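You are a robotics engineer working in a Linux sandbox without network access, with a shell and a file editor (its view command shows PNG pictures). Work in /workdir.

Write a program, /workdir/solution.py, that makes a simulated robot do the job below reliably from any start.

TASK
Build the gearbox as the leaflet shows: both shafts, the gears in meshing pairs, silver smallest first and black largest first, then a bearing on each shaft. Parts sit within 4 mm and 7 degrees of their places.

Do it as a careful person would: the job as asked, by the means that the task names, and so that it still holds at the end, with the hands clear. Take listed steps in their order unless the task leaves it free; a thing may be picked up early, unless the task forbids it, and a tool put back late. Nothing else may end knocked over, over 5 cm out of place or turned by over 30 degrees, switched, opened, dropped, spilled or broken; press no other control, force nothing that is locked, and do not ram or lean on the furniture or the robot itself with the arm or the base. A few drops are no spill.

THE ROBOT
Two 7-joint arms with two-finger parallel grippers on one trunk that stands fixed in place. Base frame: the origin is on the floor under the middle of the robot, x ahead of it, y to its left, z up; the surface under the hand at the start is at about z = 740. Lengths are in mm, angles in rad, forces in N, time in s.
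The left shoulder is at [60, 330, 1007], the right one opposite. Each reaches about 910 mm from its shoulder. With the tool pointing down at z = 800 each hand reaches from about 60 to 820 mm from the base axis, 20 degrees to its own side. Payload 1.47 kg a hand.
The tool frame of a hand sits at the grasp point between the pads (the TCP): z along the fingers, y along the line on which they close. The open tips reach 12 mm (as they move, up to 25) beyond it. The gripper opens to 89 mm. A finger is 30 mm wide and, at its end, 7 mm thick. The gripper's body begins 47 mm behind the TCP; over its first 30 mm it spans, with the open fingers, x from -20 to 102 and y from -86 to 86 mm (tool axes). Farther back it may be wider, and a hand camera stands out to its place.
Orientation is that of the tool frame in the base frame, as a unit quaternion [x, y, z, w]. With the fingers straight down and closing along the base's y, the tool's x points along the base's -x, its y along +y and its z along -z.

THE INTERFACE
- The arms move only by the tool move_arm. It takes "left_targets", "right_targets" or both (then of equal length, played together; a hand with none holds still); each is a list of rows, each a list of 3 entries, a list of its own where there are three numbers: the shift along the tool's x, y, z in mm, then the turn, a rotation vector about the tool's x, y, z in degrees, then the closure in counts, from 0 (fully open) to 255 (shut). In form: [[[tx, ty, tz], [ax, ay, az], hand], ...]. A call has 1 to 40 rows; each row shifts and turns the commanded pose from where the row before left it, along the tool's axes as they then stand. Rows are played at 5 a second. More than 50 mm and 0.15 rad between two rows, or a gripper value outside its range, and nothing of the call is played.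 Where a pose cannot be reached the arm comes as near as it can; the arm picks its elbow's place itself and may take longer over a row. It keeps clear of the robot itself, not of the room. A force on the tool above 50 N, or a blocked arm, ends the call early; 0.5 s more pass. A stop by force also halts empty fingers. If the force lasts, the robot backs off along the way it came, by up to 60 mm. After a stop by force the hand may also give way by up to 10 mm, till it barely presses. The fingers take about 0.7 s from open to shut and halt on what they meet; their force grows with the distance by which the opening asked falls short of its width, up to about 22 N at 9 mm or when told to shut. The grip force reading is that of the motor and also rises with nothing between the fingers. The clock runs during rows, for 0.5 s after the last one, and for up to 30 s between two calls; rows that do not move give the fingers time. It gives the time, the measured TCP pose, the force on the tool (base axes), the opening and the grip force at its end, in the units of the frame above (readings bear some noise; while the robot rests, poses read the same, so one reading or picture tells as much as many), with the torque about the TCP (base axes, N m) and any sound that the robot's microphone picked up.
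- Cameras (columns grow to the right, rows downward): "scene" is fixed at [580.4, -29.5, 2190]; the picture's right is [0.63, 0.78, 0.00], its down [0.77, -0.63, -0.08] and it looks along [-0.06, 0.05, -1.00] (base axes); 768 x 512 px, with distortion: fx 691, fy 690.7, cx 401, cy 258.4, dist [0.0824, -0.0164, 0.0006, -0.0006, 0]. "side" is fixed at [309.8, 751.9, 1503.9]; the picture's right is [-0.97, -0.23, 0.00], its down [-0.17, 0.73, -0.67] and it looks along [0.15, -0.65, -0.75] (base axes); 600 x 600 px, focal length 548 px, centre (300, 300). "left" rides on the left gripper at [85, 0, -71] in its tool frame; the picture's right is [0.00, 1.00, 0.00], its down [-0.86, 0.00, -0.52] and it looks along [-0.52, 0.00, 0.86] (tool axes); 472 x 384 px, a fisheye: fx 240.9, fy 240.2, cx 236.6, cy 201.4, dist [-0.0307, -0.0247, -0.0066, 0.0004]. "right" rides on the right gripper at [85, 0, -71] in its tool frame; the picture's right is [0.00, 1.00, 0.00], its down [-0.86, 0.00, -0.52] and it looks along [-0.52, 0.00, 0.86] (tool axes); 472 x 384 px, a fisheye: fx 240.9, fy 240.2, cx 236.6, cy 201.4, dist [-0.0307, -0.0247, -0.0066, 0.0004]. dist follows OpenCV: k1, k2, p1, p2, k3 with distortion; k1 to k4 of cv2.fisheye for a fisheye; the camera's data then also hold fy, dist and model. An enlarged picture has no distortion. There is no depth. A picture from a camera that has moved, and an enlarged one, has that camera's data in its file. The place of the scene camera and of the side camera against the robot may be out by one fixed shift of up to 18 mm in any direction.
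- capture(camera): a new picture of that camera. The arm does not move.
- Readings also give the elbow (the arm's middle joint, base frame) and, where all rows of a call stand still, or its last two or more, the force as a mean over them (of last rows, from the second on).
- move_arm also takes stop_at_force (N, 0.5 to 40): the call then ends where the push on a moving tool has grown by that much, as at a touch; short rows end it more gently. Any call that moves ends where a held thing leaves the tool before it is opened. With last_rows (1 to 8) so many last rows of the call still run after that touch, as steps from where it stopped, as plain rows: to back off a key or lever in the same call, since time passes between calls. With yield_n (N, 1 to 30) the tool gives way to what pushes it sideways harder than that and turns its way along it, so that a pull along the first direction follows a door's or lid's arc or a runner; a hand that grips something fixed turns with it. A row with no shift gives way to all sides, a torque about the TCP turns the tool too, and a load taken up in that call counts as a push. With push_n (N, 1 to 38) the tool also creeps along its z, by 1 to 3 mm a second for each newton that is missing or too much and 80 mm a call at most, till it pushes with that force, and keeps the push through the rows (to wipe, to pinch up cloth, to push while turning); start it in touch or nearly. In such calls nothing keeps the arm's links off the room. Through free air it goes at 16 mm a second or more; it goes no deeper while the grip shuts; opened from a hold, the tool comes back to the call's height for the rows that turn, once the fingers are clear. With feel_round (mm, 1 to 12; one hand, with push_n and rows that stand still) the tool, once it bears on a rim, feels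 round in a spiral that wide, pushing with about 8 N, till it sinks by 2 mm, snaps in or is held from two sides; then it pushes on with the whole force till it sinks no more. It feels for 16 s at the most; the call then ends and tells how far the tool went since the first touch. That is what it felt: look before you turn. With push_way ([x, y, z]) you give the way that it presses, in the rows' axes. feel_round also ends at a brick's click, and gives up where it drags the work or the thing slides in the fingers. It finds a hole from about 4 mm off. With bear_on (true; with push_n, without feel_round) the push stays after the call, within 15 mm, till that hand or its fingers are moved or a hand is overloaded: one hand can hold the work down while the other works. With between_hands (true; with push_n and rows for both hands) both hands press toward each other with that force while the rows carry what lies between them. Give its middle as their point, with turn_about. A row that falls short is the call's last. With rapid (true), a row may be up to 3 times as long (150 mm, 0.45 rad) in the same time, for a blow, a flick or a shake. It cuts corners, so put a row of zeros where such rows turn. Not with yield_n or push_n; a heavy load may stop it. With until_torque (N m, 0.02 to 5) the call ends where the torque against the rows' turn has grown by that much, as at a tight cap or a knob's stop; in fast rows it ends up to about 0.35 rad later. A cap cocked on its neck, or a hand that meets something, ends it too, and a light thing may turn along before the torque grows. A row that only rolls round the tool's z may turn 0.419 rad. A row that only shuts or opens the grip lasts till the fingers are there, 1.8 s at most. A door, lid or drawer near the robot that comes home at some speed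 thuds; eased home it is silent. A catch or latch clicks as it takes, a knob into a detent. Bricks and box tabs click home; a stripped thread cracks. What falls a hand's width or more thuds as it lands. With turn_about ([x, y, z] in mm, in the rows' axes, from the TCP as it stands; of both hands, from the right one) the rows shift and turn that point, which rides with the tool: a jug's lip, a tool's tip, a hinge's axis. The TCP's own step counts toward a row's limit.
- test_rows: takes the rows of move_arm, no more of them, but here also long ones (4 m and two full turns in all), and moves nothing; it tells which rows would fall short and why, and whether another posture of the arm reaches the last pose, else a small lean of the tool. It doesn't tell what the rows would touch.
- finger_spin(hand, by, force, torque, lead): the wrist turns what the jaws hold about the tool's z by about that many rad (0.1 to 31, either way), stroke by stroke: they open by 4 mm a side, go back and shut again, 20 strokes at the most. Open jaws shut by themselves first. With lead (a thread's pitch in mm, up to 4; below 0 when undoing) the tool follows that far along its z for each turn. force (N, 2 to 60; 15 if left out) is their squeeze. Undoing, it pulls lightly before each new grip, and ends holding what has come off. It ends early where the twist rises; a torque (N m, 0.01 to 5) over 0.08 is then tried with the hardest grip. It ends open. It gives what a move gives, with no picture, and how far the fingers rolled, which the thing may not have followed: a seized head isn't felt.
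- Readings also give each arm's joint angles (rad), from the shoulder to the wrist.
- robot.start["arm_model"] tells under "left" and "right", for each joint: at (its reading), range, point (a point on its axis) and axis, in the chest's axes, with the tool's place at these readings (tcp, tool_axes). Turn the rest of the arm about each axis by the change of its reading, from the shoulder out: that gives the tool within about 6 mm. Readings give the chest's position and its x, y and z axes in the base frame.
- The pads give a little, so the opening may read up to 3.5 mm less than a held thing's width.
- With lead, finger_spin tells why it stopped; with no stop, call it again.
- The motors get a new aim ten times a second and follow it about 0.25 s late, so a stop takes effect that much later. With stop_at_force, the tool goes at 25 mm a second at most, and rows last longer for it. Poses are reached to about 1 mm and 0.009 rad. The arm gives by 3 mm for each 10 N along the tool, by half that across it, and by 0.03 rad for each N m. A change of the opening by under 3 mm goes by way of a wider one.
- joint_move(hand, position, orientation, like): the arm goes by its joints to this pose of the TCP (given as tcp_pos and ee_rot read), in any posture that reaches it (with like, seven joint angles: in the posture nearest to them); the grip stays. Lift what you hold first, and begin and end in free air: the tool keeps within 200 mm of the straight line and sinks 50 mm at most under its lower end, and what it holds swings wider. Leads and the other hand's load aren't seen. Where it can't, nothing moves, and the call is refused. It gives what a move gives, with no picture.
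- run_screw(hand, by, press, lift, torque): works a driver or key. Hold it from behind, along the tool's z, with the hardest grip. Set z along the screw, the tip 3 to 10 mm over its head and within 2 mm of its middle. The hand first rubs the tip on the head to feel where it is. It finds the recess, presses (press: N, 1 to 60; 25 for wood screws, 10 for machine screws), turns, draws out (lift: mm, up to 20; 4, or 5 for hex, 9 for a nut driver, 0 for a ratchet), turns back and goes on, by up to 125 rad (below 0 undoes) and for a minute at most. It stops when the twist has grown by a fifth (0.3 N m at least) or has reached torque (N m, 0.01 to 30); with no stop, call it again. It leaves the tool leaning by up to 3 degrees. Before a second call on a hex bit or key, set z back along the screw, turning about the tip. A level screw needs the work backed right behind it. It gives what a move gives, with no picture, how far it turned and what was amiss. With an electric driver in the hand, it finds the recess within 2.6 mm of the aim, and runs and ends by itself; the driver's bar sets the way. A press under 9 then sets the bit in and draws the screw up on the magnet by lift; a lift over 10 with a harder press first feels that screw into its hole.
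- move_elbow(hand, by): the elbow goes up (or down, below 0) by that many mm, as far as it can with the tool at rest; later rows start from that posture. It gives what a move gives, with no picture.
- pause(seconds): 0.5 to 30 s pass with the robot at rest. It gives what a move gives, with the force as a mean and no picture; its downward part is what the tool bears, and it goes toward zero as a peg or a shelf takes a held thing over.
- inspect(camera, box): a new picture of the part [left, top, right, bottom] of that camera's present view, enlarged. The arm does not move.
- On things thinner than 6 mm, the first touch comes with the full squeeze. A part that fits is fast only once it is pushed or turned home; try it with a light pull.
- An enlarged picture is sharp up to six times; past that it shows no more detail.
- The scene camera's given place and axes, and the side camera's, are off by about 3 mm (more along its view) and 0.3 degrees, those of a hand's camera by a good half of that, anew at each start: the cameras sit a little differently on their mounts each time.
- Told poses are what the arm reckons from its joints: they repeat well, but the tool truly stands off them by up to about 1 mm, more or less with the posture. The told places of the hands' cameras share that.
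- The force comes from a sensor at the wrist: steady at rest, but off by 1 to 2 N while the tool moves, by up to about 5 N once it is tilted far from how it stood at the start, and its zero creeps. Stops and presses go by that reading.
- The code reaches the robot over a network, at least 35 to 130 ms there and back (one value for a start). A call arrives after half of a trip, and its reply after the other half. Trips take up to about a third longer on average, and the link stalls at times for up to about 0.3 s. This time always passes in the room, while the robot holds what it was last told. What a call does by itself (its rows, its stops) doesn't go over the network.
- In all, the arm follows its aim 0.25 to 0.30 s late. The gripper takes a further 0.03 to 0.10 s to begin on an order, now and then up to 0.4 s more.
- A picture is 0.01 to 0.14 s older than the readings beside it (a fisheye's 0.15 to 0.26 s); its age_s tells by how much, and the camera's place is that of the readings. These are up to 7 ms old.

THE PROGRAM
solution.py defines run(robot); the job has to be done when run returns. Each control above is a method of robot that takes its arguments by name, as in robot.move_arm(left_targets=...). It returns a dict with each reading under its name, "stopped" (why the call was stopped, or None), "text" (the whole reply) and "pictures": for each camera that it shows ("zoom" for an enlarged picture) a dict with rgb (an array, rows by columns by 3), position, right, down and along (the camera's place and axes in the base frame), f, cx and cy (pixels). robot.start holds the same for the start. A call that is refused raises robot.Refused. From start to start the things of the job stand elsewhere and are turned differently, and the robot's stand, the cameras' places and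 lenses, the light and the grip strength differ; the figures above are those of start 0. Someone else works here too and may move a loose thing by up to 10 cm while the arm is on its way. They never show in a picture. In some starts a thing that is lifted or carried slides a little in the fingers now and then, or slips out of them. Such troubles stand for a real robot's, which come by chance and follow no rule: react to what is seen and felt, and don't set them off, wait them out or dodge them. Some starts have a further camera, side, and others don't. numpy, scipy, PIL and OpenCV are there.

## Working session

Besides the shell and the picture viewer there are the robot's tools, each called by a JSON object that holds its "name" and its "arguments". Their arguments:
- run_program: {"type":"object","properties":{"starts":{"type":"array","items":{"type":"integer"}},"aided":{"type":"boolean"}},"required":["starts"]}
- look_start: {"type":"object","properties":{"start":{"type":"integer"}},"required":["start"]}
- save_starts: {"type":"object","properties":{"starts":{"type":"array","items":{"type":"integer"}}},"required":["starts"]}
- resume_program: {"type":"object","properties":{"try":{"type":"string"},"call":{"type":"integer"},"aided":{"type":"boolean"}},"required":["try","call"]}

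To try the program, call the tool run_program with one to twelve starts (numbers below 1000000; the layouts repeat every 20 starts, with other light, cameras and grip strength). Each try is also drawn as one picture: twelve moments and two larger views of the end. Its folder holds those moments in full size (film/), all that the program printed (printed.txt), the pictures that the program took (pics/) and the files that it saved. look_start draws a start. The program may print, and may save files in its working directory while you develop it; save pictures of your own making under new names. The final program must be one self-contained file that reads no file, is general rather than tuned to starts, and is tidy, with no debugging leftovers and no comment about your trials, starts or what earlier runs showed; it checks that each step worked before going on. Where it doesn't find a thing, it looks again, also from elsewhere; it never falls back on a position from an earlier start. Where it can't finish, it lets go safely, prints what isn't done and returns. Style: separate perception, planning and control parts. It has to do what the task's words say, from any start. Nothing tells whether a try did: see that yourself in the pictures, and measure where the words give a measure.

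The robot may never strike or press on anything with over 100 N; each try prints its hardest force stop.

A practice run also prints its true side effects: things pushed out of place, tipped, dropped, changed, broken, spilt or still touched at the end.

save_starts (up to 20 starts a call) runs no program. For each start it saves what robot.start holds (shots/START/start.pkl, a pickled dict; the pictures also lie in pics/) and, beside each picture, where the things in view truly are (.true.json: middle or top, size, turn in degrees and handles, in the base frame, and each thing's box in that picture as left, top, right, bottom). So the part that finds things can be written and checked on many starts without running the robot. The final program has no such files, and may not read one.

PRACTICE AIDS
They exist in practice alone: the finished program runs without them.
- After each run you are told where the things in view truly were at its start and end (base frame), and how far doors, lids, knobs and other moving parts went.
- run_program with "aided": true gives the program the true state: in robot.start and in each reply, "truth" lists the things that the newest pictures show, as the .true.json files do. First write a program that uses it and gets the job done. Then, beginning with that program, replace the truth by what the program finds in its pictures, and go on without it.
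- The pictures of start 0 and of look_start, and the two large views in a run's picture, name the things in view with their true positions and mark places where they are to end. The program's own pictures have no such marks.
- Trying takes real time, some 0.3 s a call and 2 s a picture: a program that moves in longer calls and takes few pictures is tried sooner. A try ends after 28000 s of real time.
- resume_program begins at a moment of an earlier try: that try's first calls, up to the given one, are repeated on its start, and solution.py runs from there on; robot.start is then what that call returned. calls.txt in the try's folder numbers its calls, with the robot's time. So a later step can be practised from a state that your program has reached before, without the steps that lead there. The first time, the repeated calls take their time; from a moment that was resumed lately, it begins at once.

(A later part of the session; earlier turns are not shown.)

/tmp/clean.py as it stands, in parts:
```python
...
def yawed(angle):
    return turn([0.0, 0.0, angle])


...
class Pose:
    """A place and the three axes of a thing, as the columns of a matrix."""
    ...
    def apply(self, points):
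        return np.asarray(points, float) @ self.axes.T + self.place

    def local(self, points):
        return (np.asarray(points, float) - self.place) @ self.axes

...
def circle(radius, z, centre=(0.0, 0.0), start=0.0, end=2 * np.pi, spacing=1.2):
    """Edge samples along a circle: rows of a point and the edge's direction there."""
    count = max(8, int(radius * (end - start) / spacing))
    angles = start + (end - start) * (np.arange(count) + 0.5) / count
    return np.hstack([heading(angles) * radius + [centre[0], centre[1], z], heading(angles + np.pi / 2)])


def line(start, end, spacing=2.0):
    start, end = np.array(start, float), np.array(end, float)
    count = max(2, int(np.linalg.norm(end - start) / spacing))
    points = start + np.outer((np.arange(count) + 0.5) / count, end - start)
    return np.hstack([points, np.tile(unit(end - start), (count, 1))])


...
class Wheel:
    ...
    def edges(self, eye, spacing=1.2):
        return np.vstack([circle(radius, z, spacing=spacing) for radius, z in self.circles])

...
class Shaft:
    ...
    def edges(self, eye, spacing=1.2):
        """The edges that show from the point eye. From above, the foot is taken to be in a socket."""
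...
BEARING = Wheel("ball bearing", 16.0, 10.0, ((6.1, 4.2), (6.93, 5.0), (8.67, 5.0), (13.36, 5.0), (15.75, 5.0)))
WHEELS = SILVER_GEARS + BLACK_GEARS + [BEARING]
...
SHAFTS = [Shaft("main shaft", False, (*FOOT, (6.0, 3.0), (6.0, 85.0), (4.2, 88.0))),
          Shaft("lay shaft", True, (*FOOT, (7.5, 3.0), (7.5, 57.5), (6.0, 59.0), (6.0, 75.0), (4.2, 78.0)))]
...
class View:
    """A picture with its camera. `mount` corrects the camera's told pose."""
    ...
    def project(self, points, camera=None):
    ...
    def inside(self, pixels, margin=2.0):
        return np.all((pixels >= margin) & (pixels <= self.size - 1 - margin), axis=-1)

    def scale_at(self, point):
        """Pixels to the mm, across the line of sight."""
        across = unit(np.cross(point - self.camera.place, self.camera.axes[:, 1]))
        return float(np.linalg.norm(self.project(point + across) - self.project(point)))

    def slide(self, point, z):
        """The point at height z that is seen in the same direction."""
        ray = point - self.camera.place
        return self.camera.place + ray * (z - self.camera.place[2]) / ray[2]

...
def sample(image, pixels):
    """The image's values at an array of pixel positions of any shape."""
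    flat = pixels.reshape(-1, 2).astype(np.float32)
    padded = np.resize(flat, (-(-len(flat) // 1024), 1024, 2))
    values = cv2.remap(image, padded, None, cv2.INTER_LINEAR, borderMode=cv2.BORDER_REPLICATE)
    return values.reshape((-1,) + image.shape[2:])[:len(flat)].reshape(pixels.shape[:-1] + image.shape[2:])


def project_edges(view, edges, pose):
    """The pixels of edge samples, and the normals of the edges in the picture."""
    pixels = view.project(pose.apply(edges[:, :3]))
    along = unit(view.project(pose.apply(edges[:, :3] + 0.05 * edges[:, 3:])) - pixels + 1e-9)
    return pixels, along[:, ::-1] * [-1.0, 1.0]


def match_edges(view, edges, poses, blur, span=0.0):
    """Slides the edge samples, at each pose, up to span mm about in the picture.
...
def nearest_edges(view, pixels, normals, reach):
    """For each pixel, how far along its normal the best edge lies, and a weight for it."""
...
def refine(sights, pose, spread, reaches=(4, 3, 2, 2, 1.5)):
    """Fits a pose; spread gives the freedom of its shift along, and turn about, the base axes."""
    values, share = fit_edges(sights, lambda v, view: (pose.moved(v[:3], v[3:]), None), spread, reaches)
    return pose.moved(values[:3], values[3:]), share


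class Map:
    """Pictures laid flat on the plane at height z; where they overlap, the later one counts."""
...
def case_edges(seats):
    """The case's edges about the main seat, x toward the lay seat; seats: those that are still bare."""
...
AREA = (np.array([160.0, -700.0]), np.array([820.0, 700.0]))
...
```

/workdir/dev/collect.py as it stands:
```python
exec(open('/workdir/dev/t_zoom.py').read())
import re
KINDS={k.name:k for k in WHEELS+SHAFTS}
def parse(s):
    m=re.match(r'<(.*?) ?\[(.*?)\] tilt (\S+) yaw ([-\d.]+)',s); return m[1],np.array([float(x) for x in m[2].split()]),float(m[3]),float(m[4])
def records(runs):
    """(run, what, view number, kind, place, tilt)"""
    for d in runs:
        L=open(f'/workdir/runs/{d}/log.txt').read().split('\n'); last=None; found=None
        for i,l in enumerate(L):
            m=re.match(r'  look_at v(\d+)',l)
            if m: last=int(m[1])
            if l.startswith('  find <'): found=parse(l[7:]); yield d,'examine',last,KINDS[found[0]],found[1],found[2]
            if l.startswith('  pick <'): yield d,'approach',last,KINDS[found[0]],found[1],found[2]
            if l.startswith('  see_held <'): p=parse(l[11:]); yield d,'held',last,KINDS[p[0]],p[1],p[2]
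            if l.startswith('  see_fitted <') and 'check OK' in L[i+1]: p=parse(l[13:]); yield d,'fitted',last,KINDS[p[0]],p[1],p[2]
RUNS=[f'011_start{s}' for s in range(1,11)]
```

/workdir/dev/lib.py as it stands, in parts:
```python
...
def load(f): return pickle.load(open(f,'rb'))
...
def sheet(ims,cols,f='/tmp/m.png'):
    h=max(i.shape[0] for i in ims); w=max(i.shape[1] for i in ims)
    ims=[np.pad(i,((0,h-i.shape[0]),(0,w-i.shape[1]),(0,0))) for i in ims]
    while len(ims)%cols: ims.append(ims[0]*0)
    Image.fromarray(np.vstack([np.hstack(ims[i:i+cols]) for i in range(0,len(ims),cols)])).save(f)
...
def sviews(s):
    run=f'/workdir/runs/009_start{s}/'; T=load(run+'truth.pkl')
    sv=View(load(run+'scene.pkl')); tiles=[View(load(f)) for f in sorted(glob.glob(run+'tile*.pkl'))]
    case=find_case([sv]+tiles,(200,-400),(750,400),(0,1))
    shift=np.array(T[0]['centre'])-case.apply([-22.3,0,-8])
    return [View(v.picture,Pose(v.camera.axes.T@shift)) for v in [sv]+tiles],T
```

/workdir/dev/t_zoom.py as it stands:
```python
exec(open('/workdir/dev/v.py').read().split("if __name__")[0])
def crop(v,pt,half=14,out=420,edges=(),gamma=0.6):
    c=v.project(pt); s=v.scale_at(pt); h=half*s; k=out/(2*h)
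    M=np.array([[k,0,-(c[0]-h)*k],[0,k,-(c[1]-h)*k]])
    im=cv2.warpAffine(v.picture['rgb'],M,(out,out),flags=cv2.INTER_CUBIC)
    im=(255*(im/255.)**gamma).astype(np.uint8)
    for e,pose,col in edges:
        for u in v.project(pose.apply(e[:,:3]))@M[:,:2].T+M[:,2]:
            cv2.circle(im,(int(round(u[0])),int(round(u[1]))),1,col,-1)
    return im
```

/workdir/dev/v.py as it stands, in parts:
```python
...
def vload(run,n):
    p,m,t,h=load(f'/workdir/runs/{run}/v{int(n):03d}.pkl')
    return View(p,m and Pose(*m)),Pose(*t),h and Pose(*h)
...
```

```bash
cd /workdir; for s in 3 5 8; do echo == $s; grep PROBE runs/012_start$s/log.txt | cut -c7-140; done; tail -12 runs/012_start3/log.txt | cut -c1-150;  tail -8 runs/012_start8/log.txt | cut -c1-150
```

```text
== 3
0 6.0 y 0.0 foot [ 0.4   1.07 -6.07] free 0.35 sank -3.0 F [ 2.4 -2.6 -3.5] held [ 0.78  0.12 55.73]
== 5
0 6.0 y 0.0 foot [ 0.42  0.44 -2.64] free 0.42 sank 7.0 F [-0.9 -0.6  1.2] held [-0.05  0.33 56.46]
0 6.0 y 1.0 foot [ 0.16  1.53 -3.06] free 0.15 sank 1.3 F [-0.2 -0.4  1. ] held [-0.34  0.1  56.14]
0 6.0 y -1.0 foot [ 0.78 -0.78 -2.29] free 0.76 sank 7.0 F [-1.1  1.   1.4] held [-0.11  0.26 56.41]
0 6.0 y 1.5 foot [ 0.19  1.75 -2.67] free 0.18 sank 0.1 F [ 0.  -0.5  0.7] held [-0.21  0.31 56.42]
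0 6.0 y -1.5 foot [ 0.72 -0.73 -2.5 ] free 0.7 sank 7.0 F [-1.3  2.2  1.2] held [-0.02  0.52 56.31]
0 6.0 y 2.0 foot [ 0.19  2.9  -2.58] free 0.17 sank -0.1 F [-0.1  0.   0.6] held [-0.43  0.25 56.42]
0 6.0 y -2.0 foot [ 0.37 -1.16 -2.8 ] free 0.3 sank 7.0 F [-1.8  2.1  0.8] held [-0.31  0.37 56.51]
0 6.0 y 2.5 foot [ 0.35  2.97 -2.44] free 0.29 sank 0.1 F [-0.1 -0.1  0.3] held [-0.17  0.31 56.35]
0 6.0 y -2.5 foot [ 0.82 -2.41 -2.96] free 0.84 sank 0.1 F [ 0.3 -0.6 -0.2] held [-0.27 -0.3  56.25]
0 14.0 y 0.0 foot [ 0.15  0.43 -2.97] free 0.12 sank 7.0 F [-1.6 -1.4  1.1] held [-0.43  0.32 56.13]
0 14.0 y 1.0 foot [ 1.    1.18 -3.25] free 0.99 sank 7.0 F [  1.7  -2.5 -10.1] held [-0.16  0.05 56.14]
0 14.0 y -1.0 foot [ 0.28 -0.67 -3.5 ] free 0.31 sank 7.0 F [-0.7  0.2  0.9] held [-0.31  0.23 56.2 ]
0 14.0 y 1.5 foot [ 0.3   2.22 -3.29] free 0.31 sank 7.0 F [  1.8  -2.7 -10. ] held [-0.32  0.18 56.31]
0 14.0 y -1.5 foot [ 0.92 -0.96 -3.81] free 0.93 sank 7.0 F [-1.6  2.3  0.8] held [ 0.08  0.29 56.1 ]
0 14.0 y 2.0 foot [-0.22  2.42 -3.84] free -0.23 sank 7.0 F [ 1.1 -1.3 -7.5] held [-0.26  0.18 56.25]
0 14.0 y -2.0 foot [ 0.23 -1.31 -3.88] free 0.23 sank 7.0 F [-1.7  2.5  1.1] held [-0.27  0.08 56.42]
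0 14.0 y 2.5 foot [-0.14  2.82 -4.05] free -0.17 sank 7.0 F [ 1.2 -2.1 -7.8] held [-0.31  0.4  56.45]
0 14.0 y -2.5 foot [ 0.37 -2.34 -4.  ] free 0.36 sank 7.0 F [-1.5  2.8  1.8] held [-0.24  0.19 56.51]
0 14.0 x 1.0 foot [ 1.09  1.03 -4.17] free 1.0 sank 7.0 F [ 1.5 -2.1 -8.5] held [-0.59  0.41 56.63]
0 14.0 x -1.0 foot [-0.73  0.01 -4.89] free -0.74 sank 7.0 F [-0.3  0.2  1.6] held [-0.2  -0.19 56.51]
0 14.0 x 1.5 foot [ 1.82  0.22 -4.86] free 1.79 sank 7.0 F [ 1.3 -1.6 -7.1] held [-0.26  0.19 56.14]
0 14.0 x -1.5 foot [-1.25 -0.53 -1.6 ] free -1.26 sank 7.0 F [0.1 0.6 1.4] held [-0.24  0.29 56.5 ]
0 14.0 x 2.0 foot [ 2.24 -0.49 -2.46] free 2.22 sank 7.0 F [  1.   -2.8 -11.3] held [ 0.07  0.09 56.05]
0 14.0 x -2.0 foot [-0.96  0.2  -3.33] free -0.92 sank 7.0 F [0.3 0.5 1.3] held [ 0.51  0.13 55.67]
0 14.0 x 2.5 foot [ 3.03 -0.44 -3.3 ] free 3.04 sank 7.0 F [  0.5  -3.  -10.5] held [ 0.43  0.02 55.7 ]
0 14.0 x -2.5 foot [-1.48 -0.4  -4.11] free -1.42 sank 7.0 F [0.5 0.5 1.1] held [ 0.76 -0.1  55.59]
1 6.0 y 0.0 foot [-0.2   0.34 -3.86] free -0.23 sank 2.7 F [ 0.1  0.9 -0.3] held [-0.32  0.18 46.74]
1 6.0 y 1.0 foot [-0.29  1.7  -3.29] free -0.2 sank 7.0 F [-1.4  1.3  0.9] held [-0.91  0.44 47.11]
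1 6.0 y -1.0 foot [-0.58 -0.82 -3.63] free -0.55 sank 0.7 F [-0.2  0.  -0.1] held [-0.69  0.32 47.16]
1 6.0 y 1.5 foot [-0.4   2.02 -3.46] free -0.27 sank 7.0 F [-0.6  0.   1. ] held [-0.52  0.56 46.65]
1 6.0 y -1.5 foot [ 0.33 -1.63 -3.56] free 0.41 sank 0.7 F [-0.1 -0.2 -0.1] held [-0.48  0.51 47.12]
1 6.0 y 2.0 foot [ 0.05  2.01 -3.44] free 0.15 sank 7.0 F [-0.8 -0.6  1.2] held [-0.57  0.75 46.87]
1 6.0 y -2.0 foot [ 0.2  -2.39 -3.74] free 0.24 sank 0.7 F [-0.1 -0.2  0. ] held [-0.61  0.15 47.05]
1 6.0 y 2.5 foot [ 0.44  1.96 -2.77] free 0.55 sank 7.0 F [-1.4 -1.4  1.6] held [-0.48  0.7  47.03]
1 6.0 y -2.5 foot [ 0.31 -3.36 -3.59] free 0.37 sank 0.7 F [ 0.   0.2 -0.4] held [-0.7   0.18 47.19]
1 14.0 y 0.0 foot [-0.15  0.2  -2.99] free -0.06 sank 7.0 F [  1.8   2.9 -11.6] held [-0.66  0.54 46.8 ]
1 14.0 y 1.0 foot [ 0.65  0.77 -3.79] free 0.68 sank 7.0 F [-2.4  1.3  0.8] held [-0.48  0.31 47.11]
1 14.0 y -1.0 foot [ 0.25 -1.42 -3.98] free 0.27 sank 0.4 F [ 0.   0.3 -0.3] held [-0.66  0.52 46.8 ]
1 14.0 y 1.5 foot [ 0.33  1.05 -2.97] free 0.36 sank 7.0 F [-2.2  1.5  0.5] held [-0.59  0.68 46.63]
1 14.0 y -1.5 foot [ 1.11 -1.89 -3.27] free 1.01 sank 7.0 F [  2.5   2.8 -11.7] held [-0.39  0.65 47.11]
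1 14.0 y 2.0 foot [ 1.44  1.82 -3.4 ] free 1.52 sank 7.0 F [-2.4  0.9  0.2] held [-0.49  0.67 46.7 ]
1 14.0 y -2.0 foot [ 0.55 -2.49 -3.4 ] free 0.5 sank 7.0 F [ 1.2  2.  -9.5] held [-0.85  0.35 47.38]
1 14.0 y 2.5 foot [ 1.18  1.67 -3.34] free 1.18 sank 7.0 F [-2.5  0.4  1.1] held [-0.44  0.51 46.77]
1 14.0 y -2.5 foot [ 0.36 -3.45 -2.67] free 0.42 sank 7.0 F [ 1.2  1.8 -9.7] held [-1.44  0.69 47.61]
1 14.0 x 1.0 foot [ 1.52 -0.68 -4.3 ] free 1.48 sank 7.0 F [ 1.3  2.3 -9.6] held [-0.6   0.77 46.89]
1 14.0 x -1.0 foot [ 0.39 -1.02 -4.49] free 0.34 sank 7.0 F [ 1.7  2.3 -9.6] held [-0.43  0.22 47.1 ]
1 14.0 x 1.5 foot [ 2.84 -1.64 -4.63] free 2.8 sank 7.0 F [ 1.1  1.7 -7.8] held [-0.27  0.32 46.65]
1 14.0 x -1.5 foot [ 0.1  -1.32 -5.42] free 0.08 sank 7.0 F [ 0.9  1.7 -7.6] held [-0.31  0.63 46.17]
1 14.0 x 2.0 foot [ 1.54  0.77 -3.65] free 1.56 sank 0.7 F [-0.2 -0.4 -0.4] held [-0.69  0.42 46.65]
1 14.0 x -2.0 foot [-2.11  1.34 -3.62] free -2.08 sank 7.0 F [1.4 1.7 1.4] held [-0.53  0.27 46.69]
1 14.0 x 2.5 foot [ 2.5   0.72 -3.77] free 2.56 sank 7.0 F [  2.    3.1 -11.3] held [-0.22  0.57 46.42]
1 14.0 x -2.5 foot [-1.9   0.51 -3.99] free -1.8 sank 7.0 F [ 1.5  2.2 -9.9] held [-0.22  0.54 46.12]
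== 8
0 6.0 y 0.0 foot [-0.4  -0.59 -2.57] free -0.38 sank 7.0 F [0.  0.4 0.8] held [ 0.39 -0.25 57.03]
0 6.0 y 1.0 foot [-0.6   0.24 -2.88] free -0.6 sank 7.0 F [0.2 0.  0.8] held [ 0.57 -0.11 57.21]
0 6.0 y -1.0 foot [-0.62 -1.42 -3.49] free -0.62 sank 7.0 F [ 0.2  2.6 -0.1] held [ 0.34  0.24 57.31]
0 6.0 y 1.5 foot [-0.87  0.8  -3.7 ] free -0.89 sank 7.0 F [ 1.2 -1.8  0.5] held [ 0.45 -0.02 57.  ]
0 6.0 y -1.5 foot [-0.65 -2.26 -3.72] free -0.68 sank 0.7 F [ 0.2 -0.2 -0.4] held [ 0.33  0.03 56.97]
0 6.0 y 2.0 foot [-0.84  1.55 -2.54] free -0.82 sank 7.0 F [ 1.4 -2.1  0.1] held [ 0.35 -0.19 56.96]
0 6.0 y -2.0 foot [-0.97 -2.52 -2.76] free -1.04 sank 0.7 F [ 0.5 -0.3 -0.5] held [ 0.7  -0.06 56.92]
0 6.0 y 2.5 foot [-0.95  1.74 -2.71] free -0.92 sank 0.4 F [-0.  -0.1 -0.3] held [ 0.31 -0.12 57.19]
0 6.0 y -2.5 foot [-0.7  -3.28 -2.22] free -0.72 sank 1.0 F [ 0.3 -0.2 -0.3] held [ 0.64 -0.28 56.97]
0 14.0 y 0.0 foot [-0.95 -0.7  -3.19] free -0.94 sank 7.0 F [1.6 0.9 0.6] held [ 0.35 -0.13 56.9 ]
0 14.0 y 1.0 foot [-0.89  0.27 -3.16] free -0.88 sank 7.0 F [ 0.3 -0.2  0.6] held [ 0.61 -0.08 57.14]
0 14.0 y -1.0 foot [-1.37 -1.16 -3.54] free -1.38 sank 7.0 F [0.4 3.1 0.7] held [ 0.58 -0.29 56.65]
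0 14.0 y 1.5 foot [-1.44  0.97 -4.03] free -1.46 sank 7.0 F [ 0.8 -0.5  1. ] held [ 0.8   0.03 56.76]
0 14.0 y -1.5 foot [-0.59 -1.87 -4.48] free -0.64 sank 7.0 F [-0.4  3.   1.1] held [ 1.07 -0.04 56.51]
0 14.0 y 2.0 foot [-1.94  1.44 -3.6 ] free -1.58 sank 7.0 F [ 2.2 -2.4 -9.4] held [ 0.32 -0.04 57.39]
0 14.0 y -2.0 foot [-2.51 -2.37 -3.41] free -0.24 sank 7.0 F [ 1.9 -2.  -9.2] held [-0.07  0.13 57.58]
0 14.0 y 2.5 foot [-1.65  1.61 -4.01] free -1.56 sank 7.0 F [-0.1 -2.3  1.1] held [ 0.35 -0.3  57.38]
0 14.0 y -2.5 foot [ 1.06 -2.94 -3.04] free 0.97 sank 7.0 F [  1.9  -2.7 -11.6] held [ 1.33  0.03 57.15]
0 14.0 x 1.0 foot [ 2.95 -1.22 -3.18] free 3.12 sank 7.0 F [  1.   -2.4 -10.6] held [ 1.86 -0.19 56.63]
0 14.0 x -1.0 foot [-0.6  -0.94 -2.84] free -0.76 sank 7.0 F [  0.8  -2.3 -10.5] held [ 0.49 -0.07 57.65]
0 14.0 x 1.5 foot [ 1.16 -1.26 -2.79] free 1.18 sank 7.0 F [  1.2  -2.8 -10.4] held [-0.22 -0.13 57.52]
0 14.0 x -1.5 foot [-1.87 -0.76 -3.17] free -1.81 sank 7.0 F [ 0.6 -1.9 -9.3] held [-0.05  0.06 57.61]
0 14.0 x 2.0 foot [ 1.43 -0.78 -2.86] free 1.87 sank 7.0 F [ 1.6 -2.2 -9.2] held [-0.11 -0.12 57.75]
0 14.0 x -2.0 foot [-2.39 -0.4  -3.99] free -2.43 sank 7.0 F [ 0.9 -1.8 -9.2] held [ 0.07 -0.14 57.3 ]
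0 14.0 x 2.5 foot [ 2.06 -1.26 -4.49] free 2.43 sank 7.0 F [ 1.3 -2.1 -9.3] held [ 0.38 -0.12 56.92]
0 14.0 x -2.5 foot [-3.48 -0.96 -4.16] free -2.96 sank 7.0 F [ 0.7 -1.4 -8. ] held [ 0.05 -0.14 57.11]
  play l t63 n6 <[411.69  36.94 905.  ] tilt 0.2 yaw 77.6> err [ 0.51 -0.44 -1.3 ]/0.1 j7 2.07 el 1298 F [ 0.  0. -1.] op 11.6 
  play l t64 n3 <[411.69  36.94 859.95] tilt 0.2 yaw 77.6> err [ 1.61 -0.14  4.45]/0.4 j7 2.11 el 1292 F [-3.  5. 12.] op 11.6 
  play l t65 n2 <[411.69  36.94 859.95] tilt 0.2 yaw 77.6> err [ 0.61 -0.54  1.85]/0.1 j7 2.13 el 1292 F [-2.  5. 16.] op 11.6 
  play l t66 n2 <[411.69  36.94 854.95] tilt 0.2 yaw 77.6> err [ 1.21 -0.94  6.15]/0.1 j7 2.13 el 1290 F [-4.  8. 24.] op 11.6 
  play l t67 n2 <[411.69  36.94 854.95] tilt 0.2 yaw 77.6> err [ 0.81 -0.14  2.85]/0.2 j7 2.13 el 1290 F [-5.  9. 30.] op 11.6 
  look_at v008
  play l t69 n7 <[411.69  36.94 854.95] tilt 0.2 yaw 77.6> err [0.81 0.76 2.95]/0.3 j7 2.12 el 1290 F [-2.  3.  4.] op 11.6 stopped in row 3 (left han
PROBE 0 6.0 y 0.0 foot [ 0.4   1.07 -6.07] free 0.35 sank -3.0 F [ 2.4 -2.6 -3.5] held [ 0.78  0.12 55.73]
  play l t70 n2 <[412.67  36.72 859.95] tilt 0.2 yaw 77.6> err [0.43 0.68 1.05]/0.4 j7 2.12 el 1291 F [-2.  2. -2.] op 11.6 
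  play l t71 n2 <[412.67  36.72 854.95] tilt 0.2 yaw 77.6> err [0.43 0.38 4.85]/0.6 j7 2.12 el 1291 F [-4.  4.  5.] op 11.6 
  play l t72 n2 <[412.67  36.72 854.95] tilt 0.2 yaw 77.6> err [1.03 0.18 3.85]/0.6 j7 2.13 el 1290 F [-6.  7. 13.] op 11.6 
  play l t73 n2 <[412.67  36.72 854.95] tilt 0.2 yaw 77.6> err [0.73 0.08 3.25]/0.5 j7 2.13 el 1290 F [-6.  8. 19.] op 11.6 
PROBE 0 14.0 x -2.5 foot [-3.48 -0.96 -4.16] free -2.96 sank 7.0 F [ 0.7 -1.4 -8. ] held [ 0.05 -0.14 57.11]
  play l t168 n2 <[ 431.47 -195.57  860.98] tilt 0.4 yaw 69.8> err [-0.57 -0.13  1.22]/0.1 j7 2.26 el 1195 F [-0.  0. -1.] op 11.6 
  play l t170 n6 <[ 431.47 -195.57  905.  ] tilt 0.4 yaw 69.8> err [ 0.13 -0.23  1.3 ]/0.1 j7 2.25 el 1204 F [-0. -0. -1.] op 11.6 
  look_wide v034
  find_case_again <[ 431.56 -195.66  776.  ] tilt 0.0 yaw -100.4>
  look_at v035
  see_held <main shaft [ 433.09 -190.54  847.53] tilt 11.2 yaw 59.4 sc 0.26>
  measure_held <[ 5.74 -0.21 58.74] tilt 11.5 yaw 10.4>
```

```bash
cd /workdir; grep -n "find_case_again\|calibrate_camera\|PROBE 1 6.0 y [01].0\|PROBE 0 6.0 y 0.0" -B2 runs/012_start5/log.txt | grep -v "^--" | cut -c1-140 | head -40; cat > /tmp/t.py <<'EOF'
exec(open('/workdir/dev/collect.py').read())
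L=open('/workdir/runs/012_start5/log.txt').read().split('\n')
ims=[]
for i,l in enumerate(L):
    if l.startswith('  find_case_again'): c=parse(l.split('again ')[1]); case=Pose(c[1],yawed(np.radians(c[3])))
    if re.match(r'PROBE [01] 6.0 y (0.0|2.0)',l):
        n=int(re.search(r'v(\d+)',L[i-2])[1]); v,t,h=vload('012_start5',n); seat=int(l.split()[1])
        e=case_edges([0,1][seat:]); c2,sh=refine([(v,e)],case,[3,3,1e-6,1e-6,1e-6,.02],(6,4,3,2,1.5))
        print(l[:50],'case shift in tool',t.axes.T@(c2.apply([40*seat,0,0])-case.apply([40*seat,0,0])),sh)
        k=SHAFTS[seat]
        ims.append(crop(v,case.apply([40*seat,0,0]),30,480,[(e,case,(255,0,0)),(k.edges((t*h).local(v.camera.place)),t*h,(0,255,0))]))
sheet(ims,4)
EOF
python3 /tmp/t.py
```

```text
7-  play l t23 n24 <[408.51   2.28 930.  ] tilt 0.0 yaw 15.0> err [-0.41  0.32 -1.2 ]/0.1 j7 1.04 el 1296 F [-0. -0. -1.] op 88.9 
8-  look_wide v003
9:  calibrate_camera <[ 0.67 -0.92 -0.38] tilt 0.0 yaw -0.0><[409.85 -32.12 776.  ] tilt 0.0 yaw -90.0>
24-  play l t60 n15 <[409.74 -32.11 905.  ] tilt 0.1 yaw 79.9> err [ 0.36  0.81 -0.4 ]/0.1 j7 2.28 el 1285 F [ 0.  0. -1.] op 11.5 
25-  look_wide v006
26:  find_case_again <[409.87 -32.35 776.  ] tilt 0.0 yaw -90.0>
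31-  look_at v008
32-  play l t66 n7 <[409.61 -31.99 845.07] tilt 0.1 yaw 79.9> err [ 0.29 -0.31  0.33]/0.2 j7 2.34 el 1272 F [-1. -1. -1.] op 11.5 
33:PROBE 0 6.0 y 0.0 foot [ 0.42  0.44 -2.64] free 0.42 sank 7.0 F [-0.9 -0.6  1.2] held [-0.05  0.33 56.46]
161-  play l t170 n6 <[409.61 -31.99 905.  ] tilt 0.1 yaw 79.9> err [-0.31  0.19  0.5 ]/0.1 j7 2.28 el 1286 F [ 0. -1. -2.] op 11.5 
162-  look_wide v034
163:  find_case_again <[410.06 -32.5  776.  ] tilt 0.0 yaw -90.0>
182-  play r t195 n13 <[410.07 -12.5  930.  ] tilt 0.0 yaw -105.0> err [ 0.43 -0.6   0.3 ]/0.2 j7 2.57 el 1297 F [-0.  0.  0.] op 88.9 
183-  look_wide v039
184:  calibrate_camera <[ 0.65 -0.42  1.14] tilt 0.1 yaw 0.1><[410.58 -31.61 776.  ] tilt 0.0 yaw -90.0>
196-  play r t215 n11 <[410.35 -72.01 905.  ] tilt 0.3 yaw -90.2> err [0.35 0.31 0.6 ]/0.2 j7 2.22 el 1302 F [ 0.  0. -1.] op 14.7 
197-  look_wide v042
198:  find_case_again <[411.55 -31.81 776.  ] tilt 0.0 yaw -90.1>
203-  look_at v044
204-  play r t221 n7 <[411.33 -72.05 840.43] tilt 0.3 yaw -90.3> err [-0.93  0.25  0.07]/0.2 j7 2.23 el 1295 F [-1. -0.  0.] op 14.7 stopped
205:PROBE 1 6.0 y 0.0 foot [-0.2   0.34 -3.86] free -0.23 sank 2.7 F [ 0.1  0.9 -0.3] held [-0.32  0.18 46.74]
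208-  look_at v045
209-  play r t225 n7 <[410.33 -72.05 836.14] tilt 0.3 yaw -90.3> err [-0.03  0.05  0.56]/0.4 j7 2.22 el 1293 F [-1.  1. -1.] op 14.7 
210:PROBE 1 6.0 y 1.0 foot [-0.29  1.7  -3.29] free -0.2 sank 7.0 F [-1.4  1.3  0.9] held [-0.91  0.44 47.11]
333-  play r t325 n5 <[411.33 -72.05 905.  ] tilt 0.3 yaw -90.3> err [ 0.47 -0.15  0.  ]/0.1 j7 2.21 el 1302 F [ 0.  1. -1.] op 14.7 
334-  look_wide v070
335:  find_case_again <[410.59 -31.99 776.  ] tilt 0.0 yaw -90.1>
PROBE 0 6.0 y 0.0 foot [ 0.42  0.44 -2.64] free 0. case shift in tool [0.05 0.3  0.  ] 0.43196290731430054
PROBE 0 6.0 y 2.0 foot [ 0.19  2.9  -2.58] free 0. case shift in tool [-0.5   0.37  0.  ] 0.4404638707637787
PROBE 1 6.0 y 0.0 foot [-0.2   0.34 -3.86] free -0 case shift in tool [ 0.27  1.46 -0.  ] 0.6120795011520386
PROBE 1 6.0 y 2.0 foot [ 0.05  2.01 -3.44] free 0. case shift in tool [-0.26  1.33 -0.  ] 0.6350221037864685
```

View /tmp/m.png

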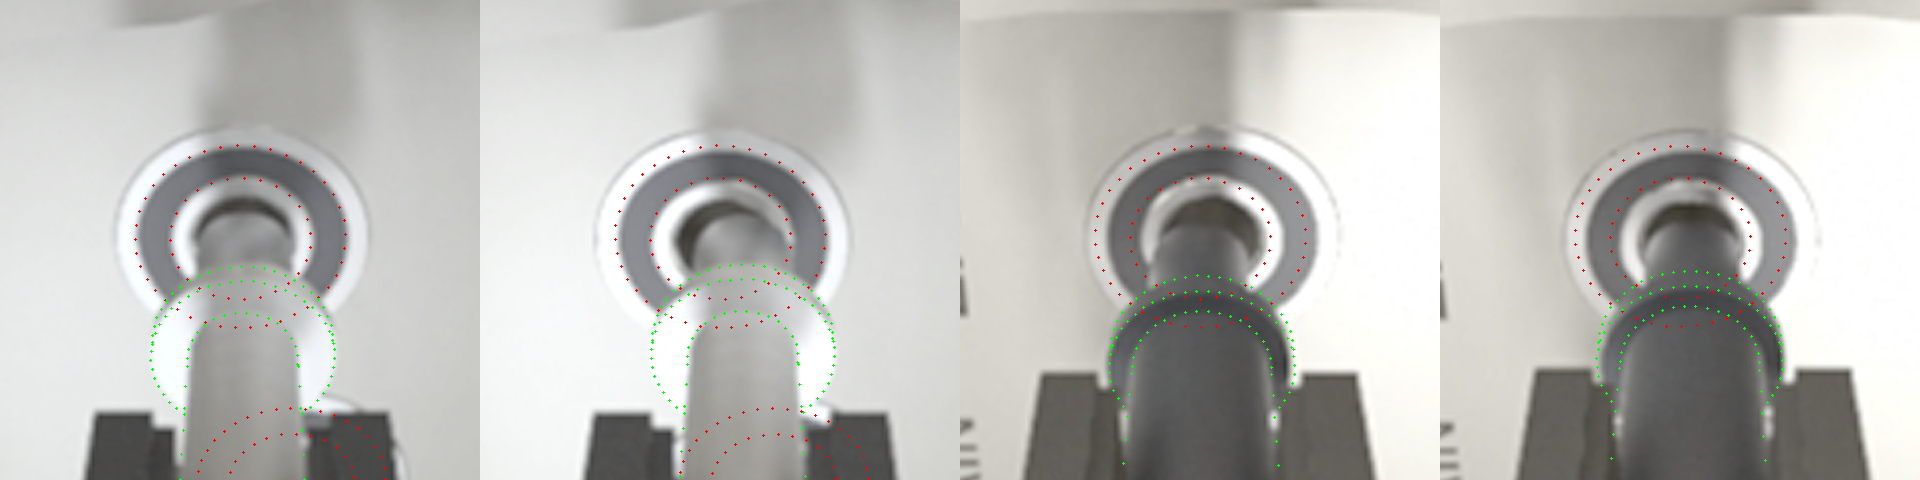

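```bash
cd /workdir; cat > /tmp/t.py <<'EOF'
exec(open('/workdir/dev/collect.py').read())
import collections
res=collections.defaultdict(list); tone=collections.defaultdict(list)
for d,what,n,kind,p,tilt in records(RUNS):
    if kind in WHEELS and what in('approach','held') and tilt<2.5:
        v,t,h=vload(d,n)
        if what=='held' and (abs(p[2]-(t*h).place[2])>3.2 or h.tilt>.02): continue
        pose=Pose(p) if what=='approach' else t*h
        if what=='approach' and min(abs(p[2]-kind.height/2-f) for f in (740,749))>.1: continue
        e=kind.edges(None,0.8)
        pose=Pose(v.slide(match_edges(v,e,[pose],0.25,3.0)[0][1].place,pose.place[2]))
        pose,_=refine([(v,e)],pose,[3,3,1e-6,1e-6,1e-6,1e-6],(2,2,1.5,1.5,1.5))
        px,nm=project_edges(v,e,pose); off,w=nearest_edges(v,px,nm,0.5*v.scale_at(pose.place))
        r=np.hypot(e[:,0],e[:,1]); out=v.project(pose.apply(e[:,:3]+.1*e[:,:3]*[1,1,0]/r[:,None]))-px; dr=(out*nm).sum(1)/.1
        for c in kind.circles:
            m=(abs(r-c[0])<.01)&(w>.3)
            if m.sum()>10: res[kind.name,c,what].append((np.median(off[m]/dr[m]),m.mean()/(abs(r-c[0])<.01).mean()))
for k in WHEELS:
    print(k.name,*['| %.2f,%.1f: '%c+' '.join('%+.2f(%.1f)'%tuple(np.median(res[k.name,c,w],0)) if res[k.name,c,w] else '--' for w in('approach','held')) for c in k.circles])
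EOF
python3 /tmp/t.py; ls runs/011_start8/pics | head -5; ls runs/011_start8/pics | wc -l; grep -n "scene" runs/011_start8/calls.txt | head -30 | cut -c1-120
```

```text
smallest silver gear | 6.20,6.0: -0.00(1.0) +0.00(1.0) | 7.20,7.0: -0.00(0.9) -0.02(1.0) | 10.20,7.0: -0.14(0.9) -0.15(0.9)
small silver gear | 6.20,6.0: -0.00(1.0) +0.01(1.0) | 7.20,7.0: +0.00(1.0) -0.02(1.0) | 10.20,7.0: +0.01(0.5) -0.01(0.5) | 13.50,5.0: -0.07(0.8) -0.06(0.9)
large silver gear | 6.20,6.0: -0.00(1.0) +0.01(1.0) | 7.20,7.0: +0.00(0.9) -0.02(1.0) | 10.20,7.0: +0.02(0.6) -0.00(0.9) | 16.50,5.0: -0.08(0.9) -0.09(0.9) | 14.00,5.0: +0.00(1.0) -0.04(0.9)
largest silver gear | 6.20,6.0: -0.01(1.0) +0.00(1.0) | 7.20,7.0: +0.00(1.0) -0.01(1.0) | 10.20,7.0: +0.00(0.5) +0.01(0.6) | 19.50,5.0: -0.08(0.8) -0.06(0.9) | 17.00,5.0: +0.00(0.9) +0.00(0.8)
smallest black gear | 7.70,6.0: -0.03(1.0) -0.04(1.0) | 8.70,7.0: -0.02(1.0) -0.08(1.0) | 11.70,7.0: -0.01(0.6) -0.01(0.6) | 15.50,5.0: -0.09(0.9) -0.09(0.8)
small black gear | 7.70,6.0: -0.04(1.0) -0.04(1.0) | 8.70,7.0: -0.03(1.0) -0.07(1.0) | 11.70,7.0: -0.06(0.8) -0.04(0.9) | 18.50,5.0: -0.14(0.9) -0.12(0.9) | 16.00,5.0: -0.03(1.0) -0.05(0.9)
large black gear | 7.70,6.0: -0.01(1.0) -0.03(1.0) | 8.70,7.0: -0.01(1.0) -0.05(0.9) | 11.70,7.0: -0.00(0.6) -0.00(0.7) | 21.50,5.0: -0.09(0.9) -0.12(0.9) | 19.00,5.0: +0.00(0.9) -0.05(0.9)
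largest black gear | 7.70,6.0: -0.04(1.0) -0.04(1.0) | 8.70,7.0: -0.01(1.0) -0.06(1.0) | 11.70,7.0: -0.01(0.6) -0.01(0.7) | 24.50,5.0: -0.12(0.9) -0.15(0.9) | 22.00,5.0: -0.04(1.0) -0.09(0.8)
ball bearing | 6.10,4.2: +0.11(1.0) +0.06(1.0) | 6.93,5.0: +0.02(0.9) -0.01(1.0) | 8.67,5.0: -0.08(1.0) -0.11(1.0) | 13.36,5.0: -0.00(1.0) -0.10(1.0) | 15.75,5.0: -0.12(1.0) -0.15(0.9)
000_left.json
000_left.png
000_right.json
000_right.png
000_scene.json
194
```

```bash
cd /workdir; ls runs/011_start8/pics | grep png | grep -v "left\|right" | tr '\n' ' '; head -12 runs/011_start8/calls.txt | cut -c1-150; python3 - <<'EOF'
import json,glob
for f in sorted(glob.glob('runs/011_start8/pics/*.json')):
    j=json.load(open(f))
    if j['position'][2]>2000: print(f[-14:],j['f'],j['cx'],j['cy'],end=' | ')
EOF
```

```text
000_scene.png 000_side.png 006_scene.png 007_zoom.png 008_zoom.png 009_zoom.png 010_zoom.png 011_zoom.png 012_zoom.png 013_zoom.png 028_zoom.png 032_zoom.png 043_zoom.png 053_zoom.png 066_zoom.png 070_zoom.png 079_zoom.png 083_zoom.png 084_zoom.png 085_zoom.png 086_zoom.png 104_zoom.png 108_scene.png 109_zoom.png 110_zoom.png 111_zoom.png 112_zoom.png 113_zoom.png 114_zoom.png 115_zoom.png 120_zoom.png 128_zoom.png 135_zoom.png 139_zoom.png 144_zoom.png 149_zoom.png 152_zoom.png 153_zoom.png 154_zoom.png 155_zoom.png 163_zoom.png 170_zoom.png 171_zoom.png 172_zoom.png 173_zoom.png 180_zoom.png 184_zoom.png 185_zoom.png 186_zoom.png 187_zoom.png 194_zoom.png 198_zoom.png 199_zoom.png 200_zoom.png 201_zoom.png 204_zoom.png 211_zoom.png 212_zoom.png 213_zoom.png 214_zoom.png 217_zoom.png 224_zoom.png 225_zoom.png 226_zoom.png 227_zoom.png 231_zoom.png 238_zoom.png 239_zoom.png 240_zoom.png 241_zoom.png 244_zoom.png 251_zoom.png 252_zoom.png 253_zoom.png 254_zoom.png 261_zoom.png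 264_zoom.png 265_zoom.png 266_zoom.png 267_zoom.png 270_zoom.png 273_zoom.png 274_zoom.png 275_zoom.png 276_zoom.png 280_zoom.png 1 0.1 s test_rows
2 4.8 s move_arm
3 4.9 s test_rows
4 7.4 s move_arm
5 7.4 s capture
6 7.5 s inspect
7 7.7 s inspect
8 7.8 s inspect
9 7.9 s inspect
10 8.0 s inspect
11 8.0 s inspect
12 8.1 s inspect
```

```bash
cd /workdir; cat >> dev/lib.py <<'EOF'
def pload(f):
    j=json.load(open(f[:-4]+'.json')); j['rgb']=np.array(Image.open(f).convert('RGB')); return j
EOF
cat > /tmp/t.py <<'EOF'
exec(open('/workdir/dev/lib.py').read())
print(json.load(open('/workdir/runs/011_start8/pics/007_zoom.json')))
def views(run,a,n): return [View(pload(f)) for i in range(a,a+n) for f in glob.glob(f'/workdir/runs/{run}/pics/{i:03d}_*.png')]
A=Map(views('011_start8',6,8),*AREA,759.,1.0); B=Map(views('011_start8',108,8),*AREA,759.,1.0)
d=np.linalg.norm(cv2.GaussianBlur(A.tones-B.tones,(0,0),1.5),axis=-1)
f=lambda m:(np.exp(m.tones)-25).clip(0,255).astype(np.uint8)[::-1,::-1]
sheet([f(B)[:,300:],np.dstack([(d*600).clip(0,255).astype(np.uint8)[::-1,::-1]]*3)[:,300:]],1)
print(np.percentile(d,[50,90,99]))
EOF
python3 /tmp/t.py
```

```text
{'position': [240.6, -378.5, 1825.4], 'right': [0.7437, -0.6685, 0.0], 'down': [-0.6532, -0.7268, -0.2122], 'along': [0.1419, 0.1578, -0.9772], 'f': 1240.5, 'cx': 1045.7, 'cy': 684.2, 'age_s': 0.05}
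[0.02 0.15 0.42]
```

View /tmp/m.png

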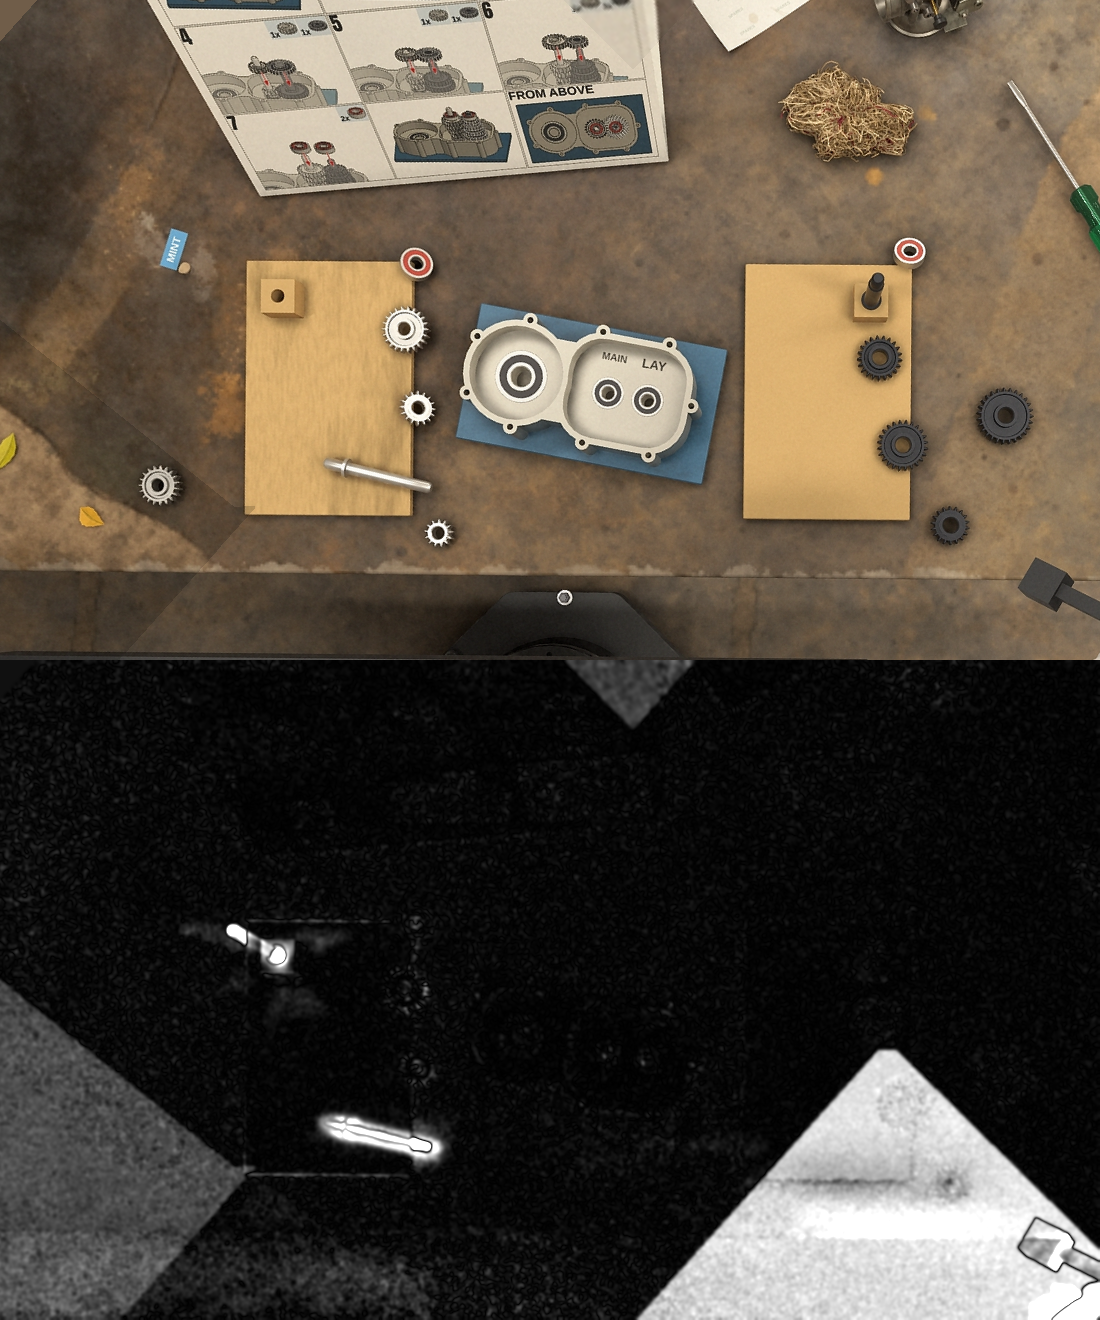

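```bash
cd /workdir; cat > /tmp/t.py <<'EOF'
exec(open('/workdir/dev/collect.py').read())
import collections
def tone(v,kind,pose):
    if isinstance(kind,Shaft): P=line((0,0,10),(0,0,kind.height),3)[:,:3]
    else: P=circle(kind.circles[2][0]-1.5,7.0)[:,:3]
    g=np.exp(sample(v.tones,v.project(pose.apply(P))).mean(-1))-25
    return np.median(g)
st=collections.defaultdict(list)
for d,what,n,kind,p,tilt in records(RUNS):
    if kind is BEARING: continue
    v,t,h=vload(d,n)
    if tilt>3 and what=='approach': continue
    st[what,'shaft' if kind in SHAFTS else 'gear','black' if 'black' in kind.name or 'lay' in kind.name else 'silver'].append(tone(v,kind,Pose(p)))
for s in (2,6,8,11,14,19):
    vs,T=sviews(s)
    for t in T:
        k=KINDS.get(t['name'])
        if k and k is not BEARING:
            p=np.array(t['centre'],float)
            if k in SHAFTS: p[2]=771
            for v in vs[1:]:
                if v.inside(v.project(p),40): st['scene','shaft' if k in SHAFTS else 'gear','black' if 'black' in k.name or 'lay' in k.name else 'silver'].append(tone(v,k,Pose(p)))
for k in sorted(st): print(k,len(st[k]),np.percentile(st[k],[0,5,50,95,100]).round())
EOF
python3 /tmp/t.py
```

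```text
('approach', 'gear', 'black') 21 [ 54.  62.  77. 103. 119.]
('approach', 'gear', 'silver') 21 [115. 126. 201. 243. 251.]
('approach', 'shaft', 'black') 9 [41. 42. 50. 65. 65.]
('approach', 'shaft', 'silver') 10 [ 87.  90. 110. 130. 131.]
('examine', 'gear', 'black') 31 [35. 45. 75. 90. 92.]
('examine', 'gear', 'silver') 31 [119. 153. 231. 254. 254.]
('examine', 'shaft', 'black') 9 [46. 47. 55. 73. 75.]
('examine', 'shaft', 'silver') 10 [ 95.  97. 114. 131. 134.]
('fitted', 'gear', 'black') 22 [43. 45. 58. 74. 81.]
('fitted', 'gear', 'silver') 24 [158. 170. 205. 240. 250.]
('fitted', 'shaft', 'black') 6 [48. 48. 51. 58. 58.]
('fitted', 'shaft', 'silver') 9 [ 91.  93. 117. 142. 144.]
('held', 'gear', 'black') 23 [37. 42. 61. 83. 92.]
('held', 'gear', 'silver') 24 [116. 174. 237. 255. 255.]
('held', 'shaft', 'black') 12 [26. 29. 41. 55. 67.]
('held', 'shaft', 'silver') 16 [ 84.  87.  99. 118. 122.]
('scene', 'gear', 'black') 32 [ 48.  50.  73. 106. 114.]
('scene', 'gear', 'silver') 27 [ 61.  86. 218. 255. 255.]
('scene', 'shaft', 'black') 11 [37. 44. 54. 89. 89.]
('scene', 'shaft', 'silver') 9 [113. 117. 136. 171. 188.]
```

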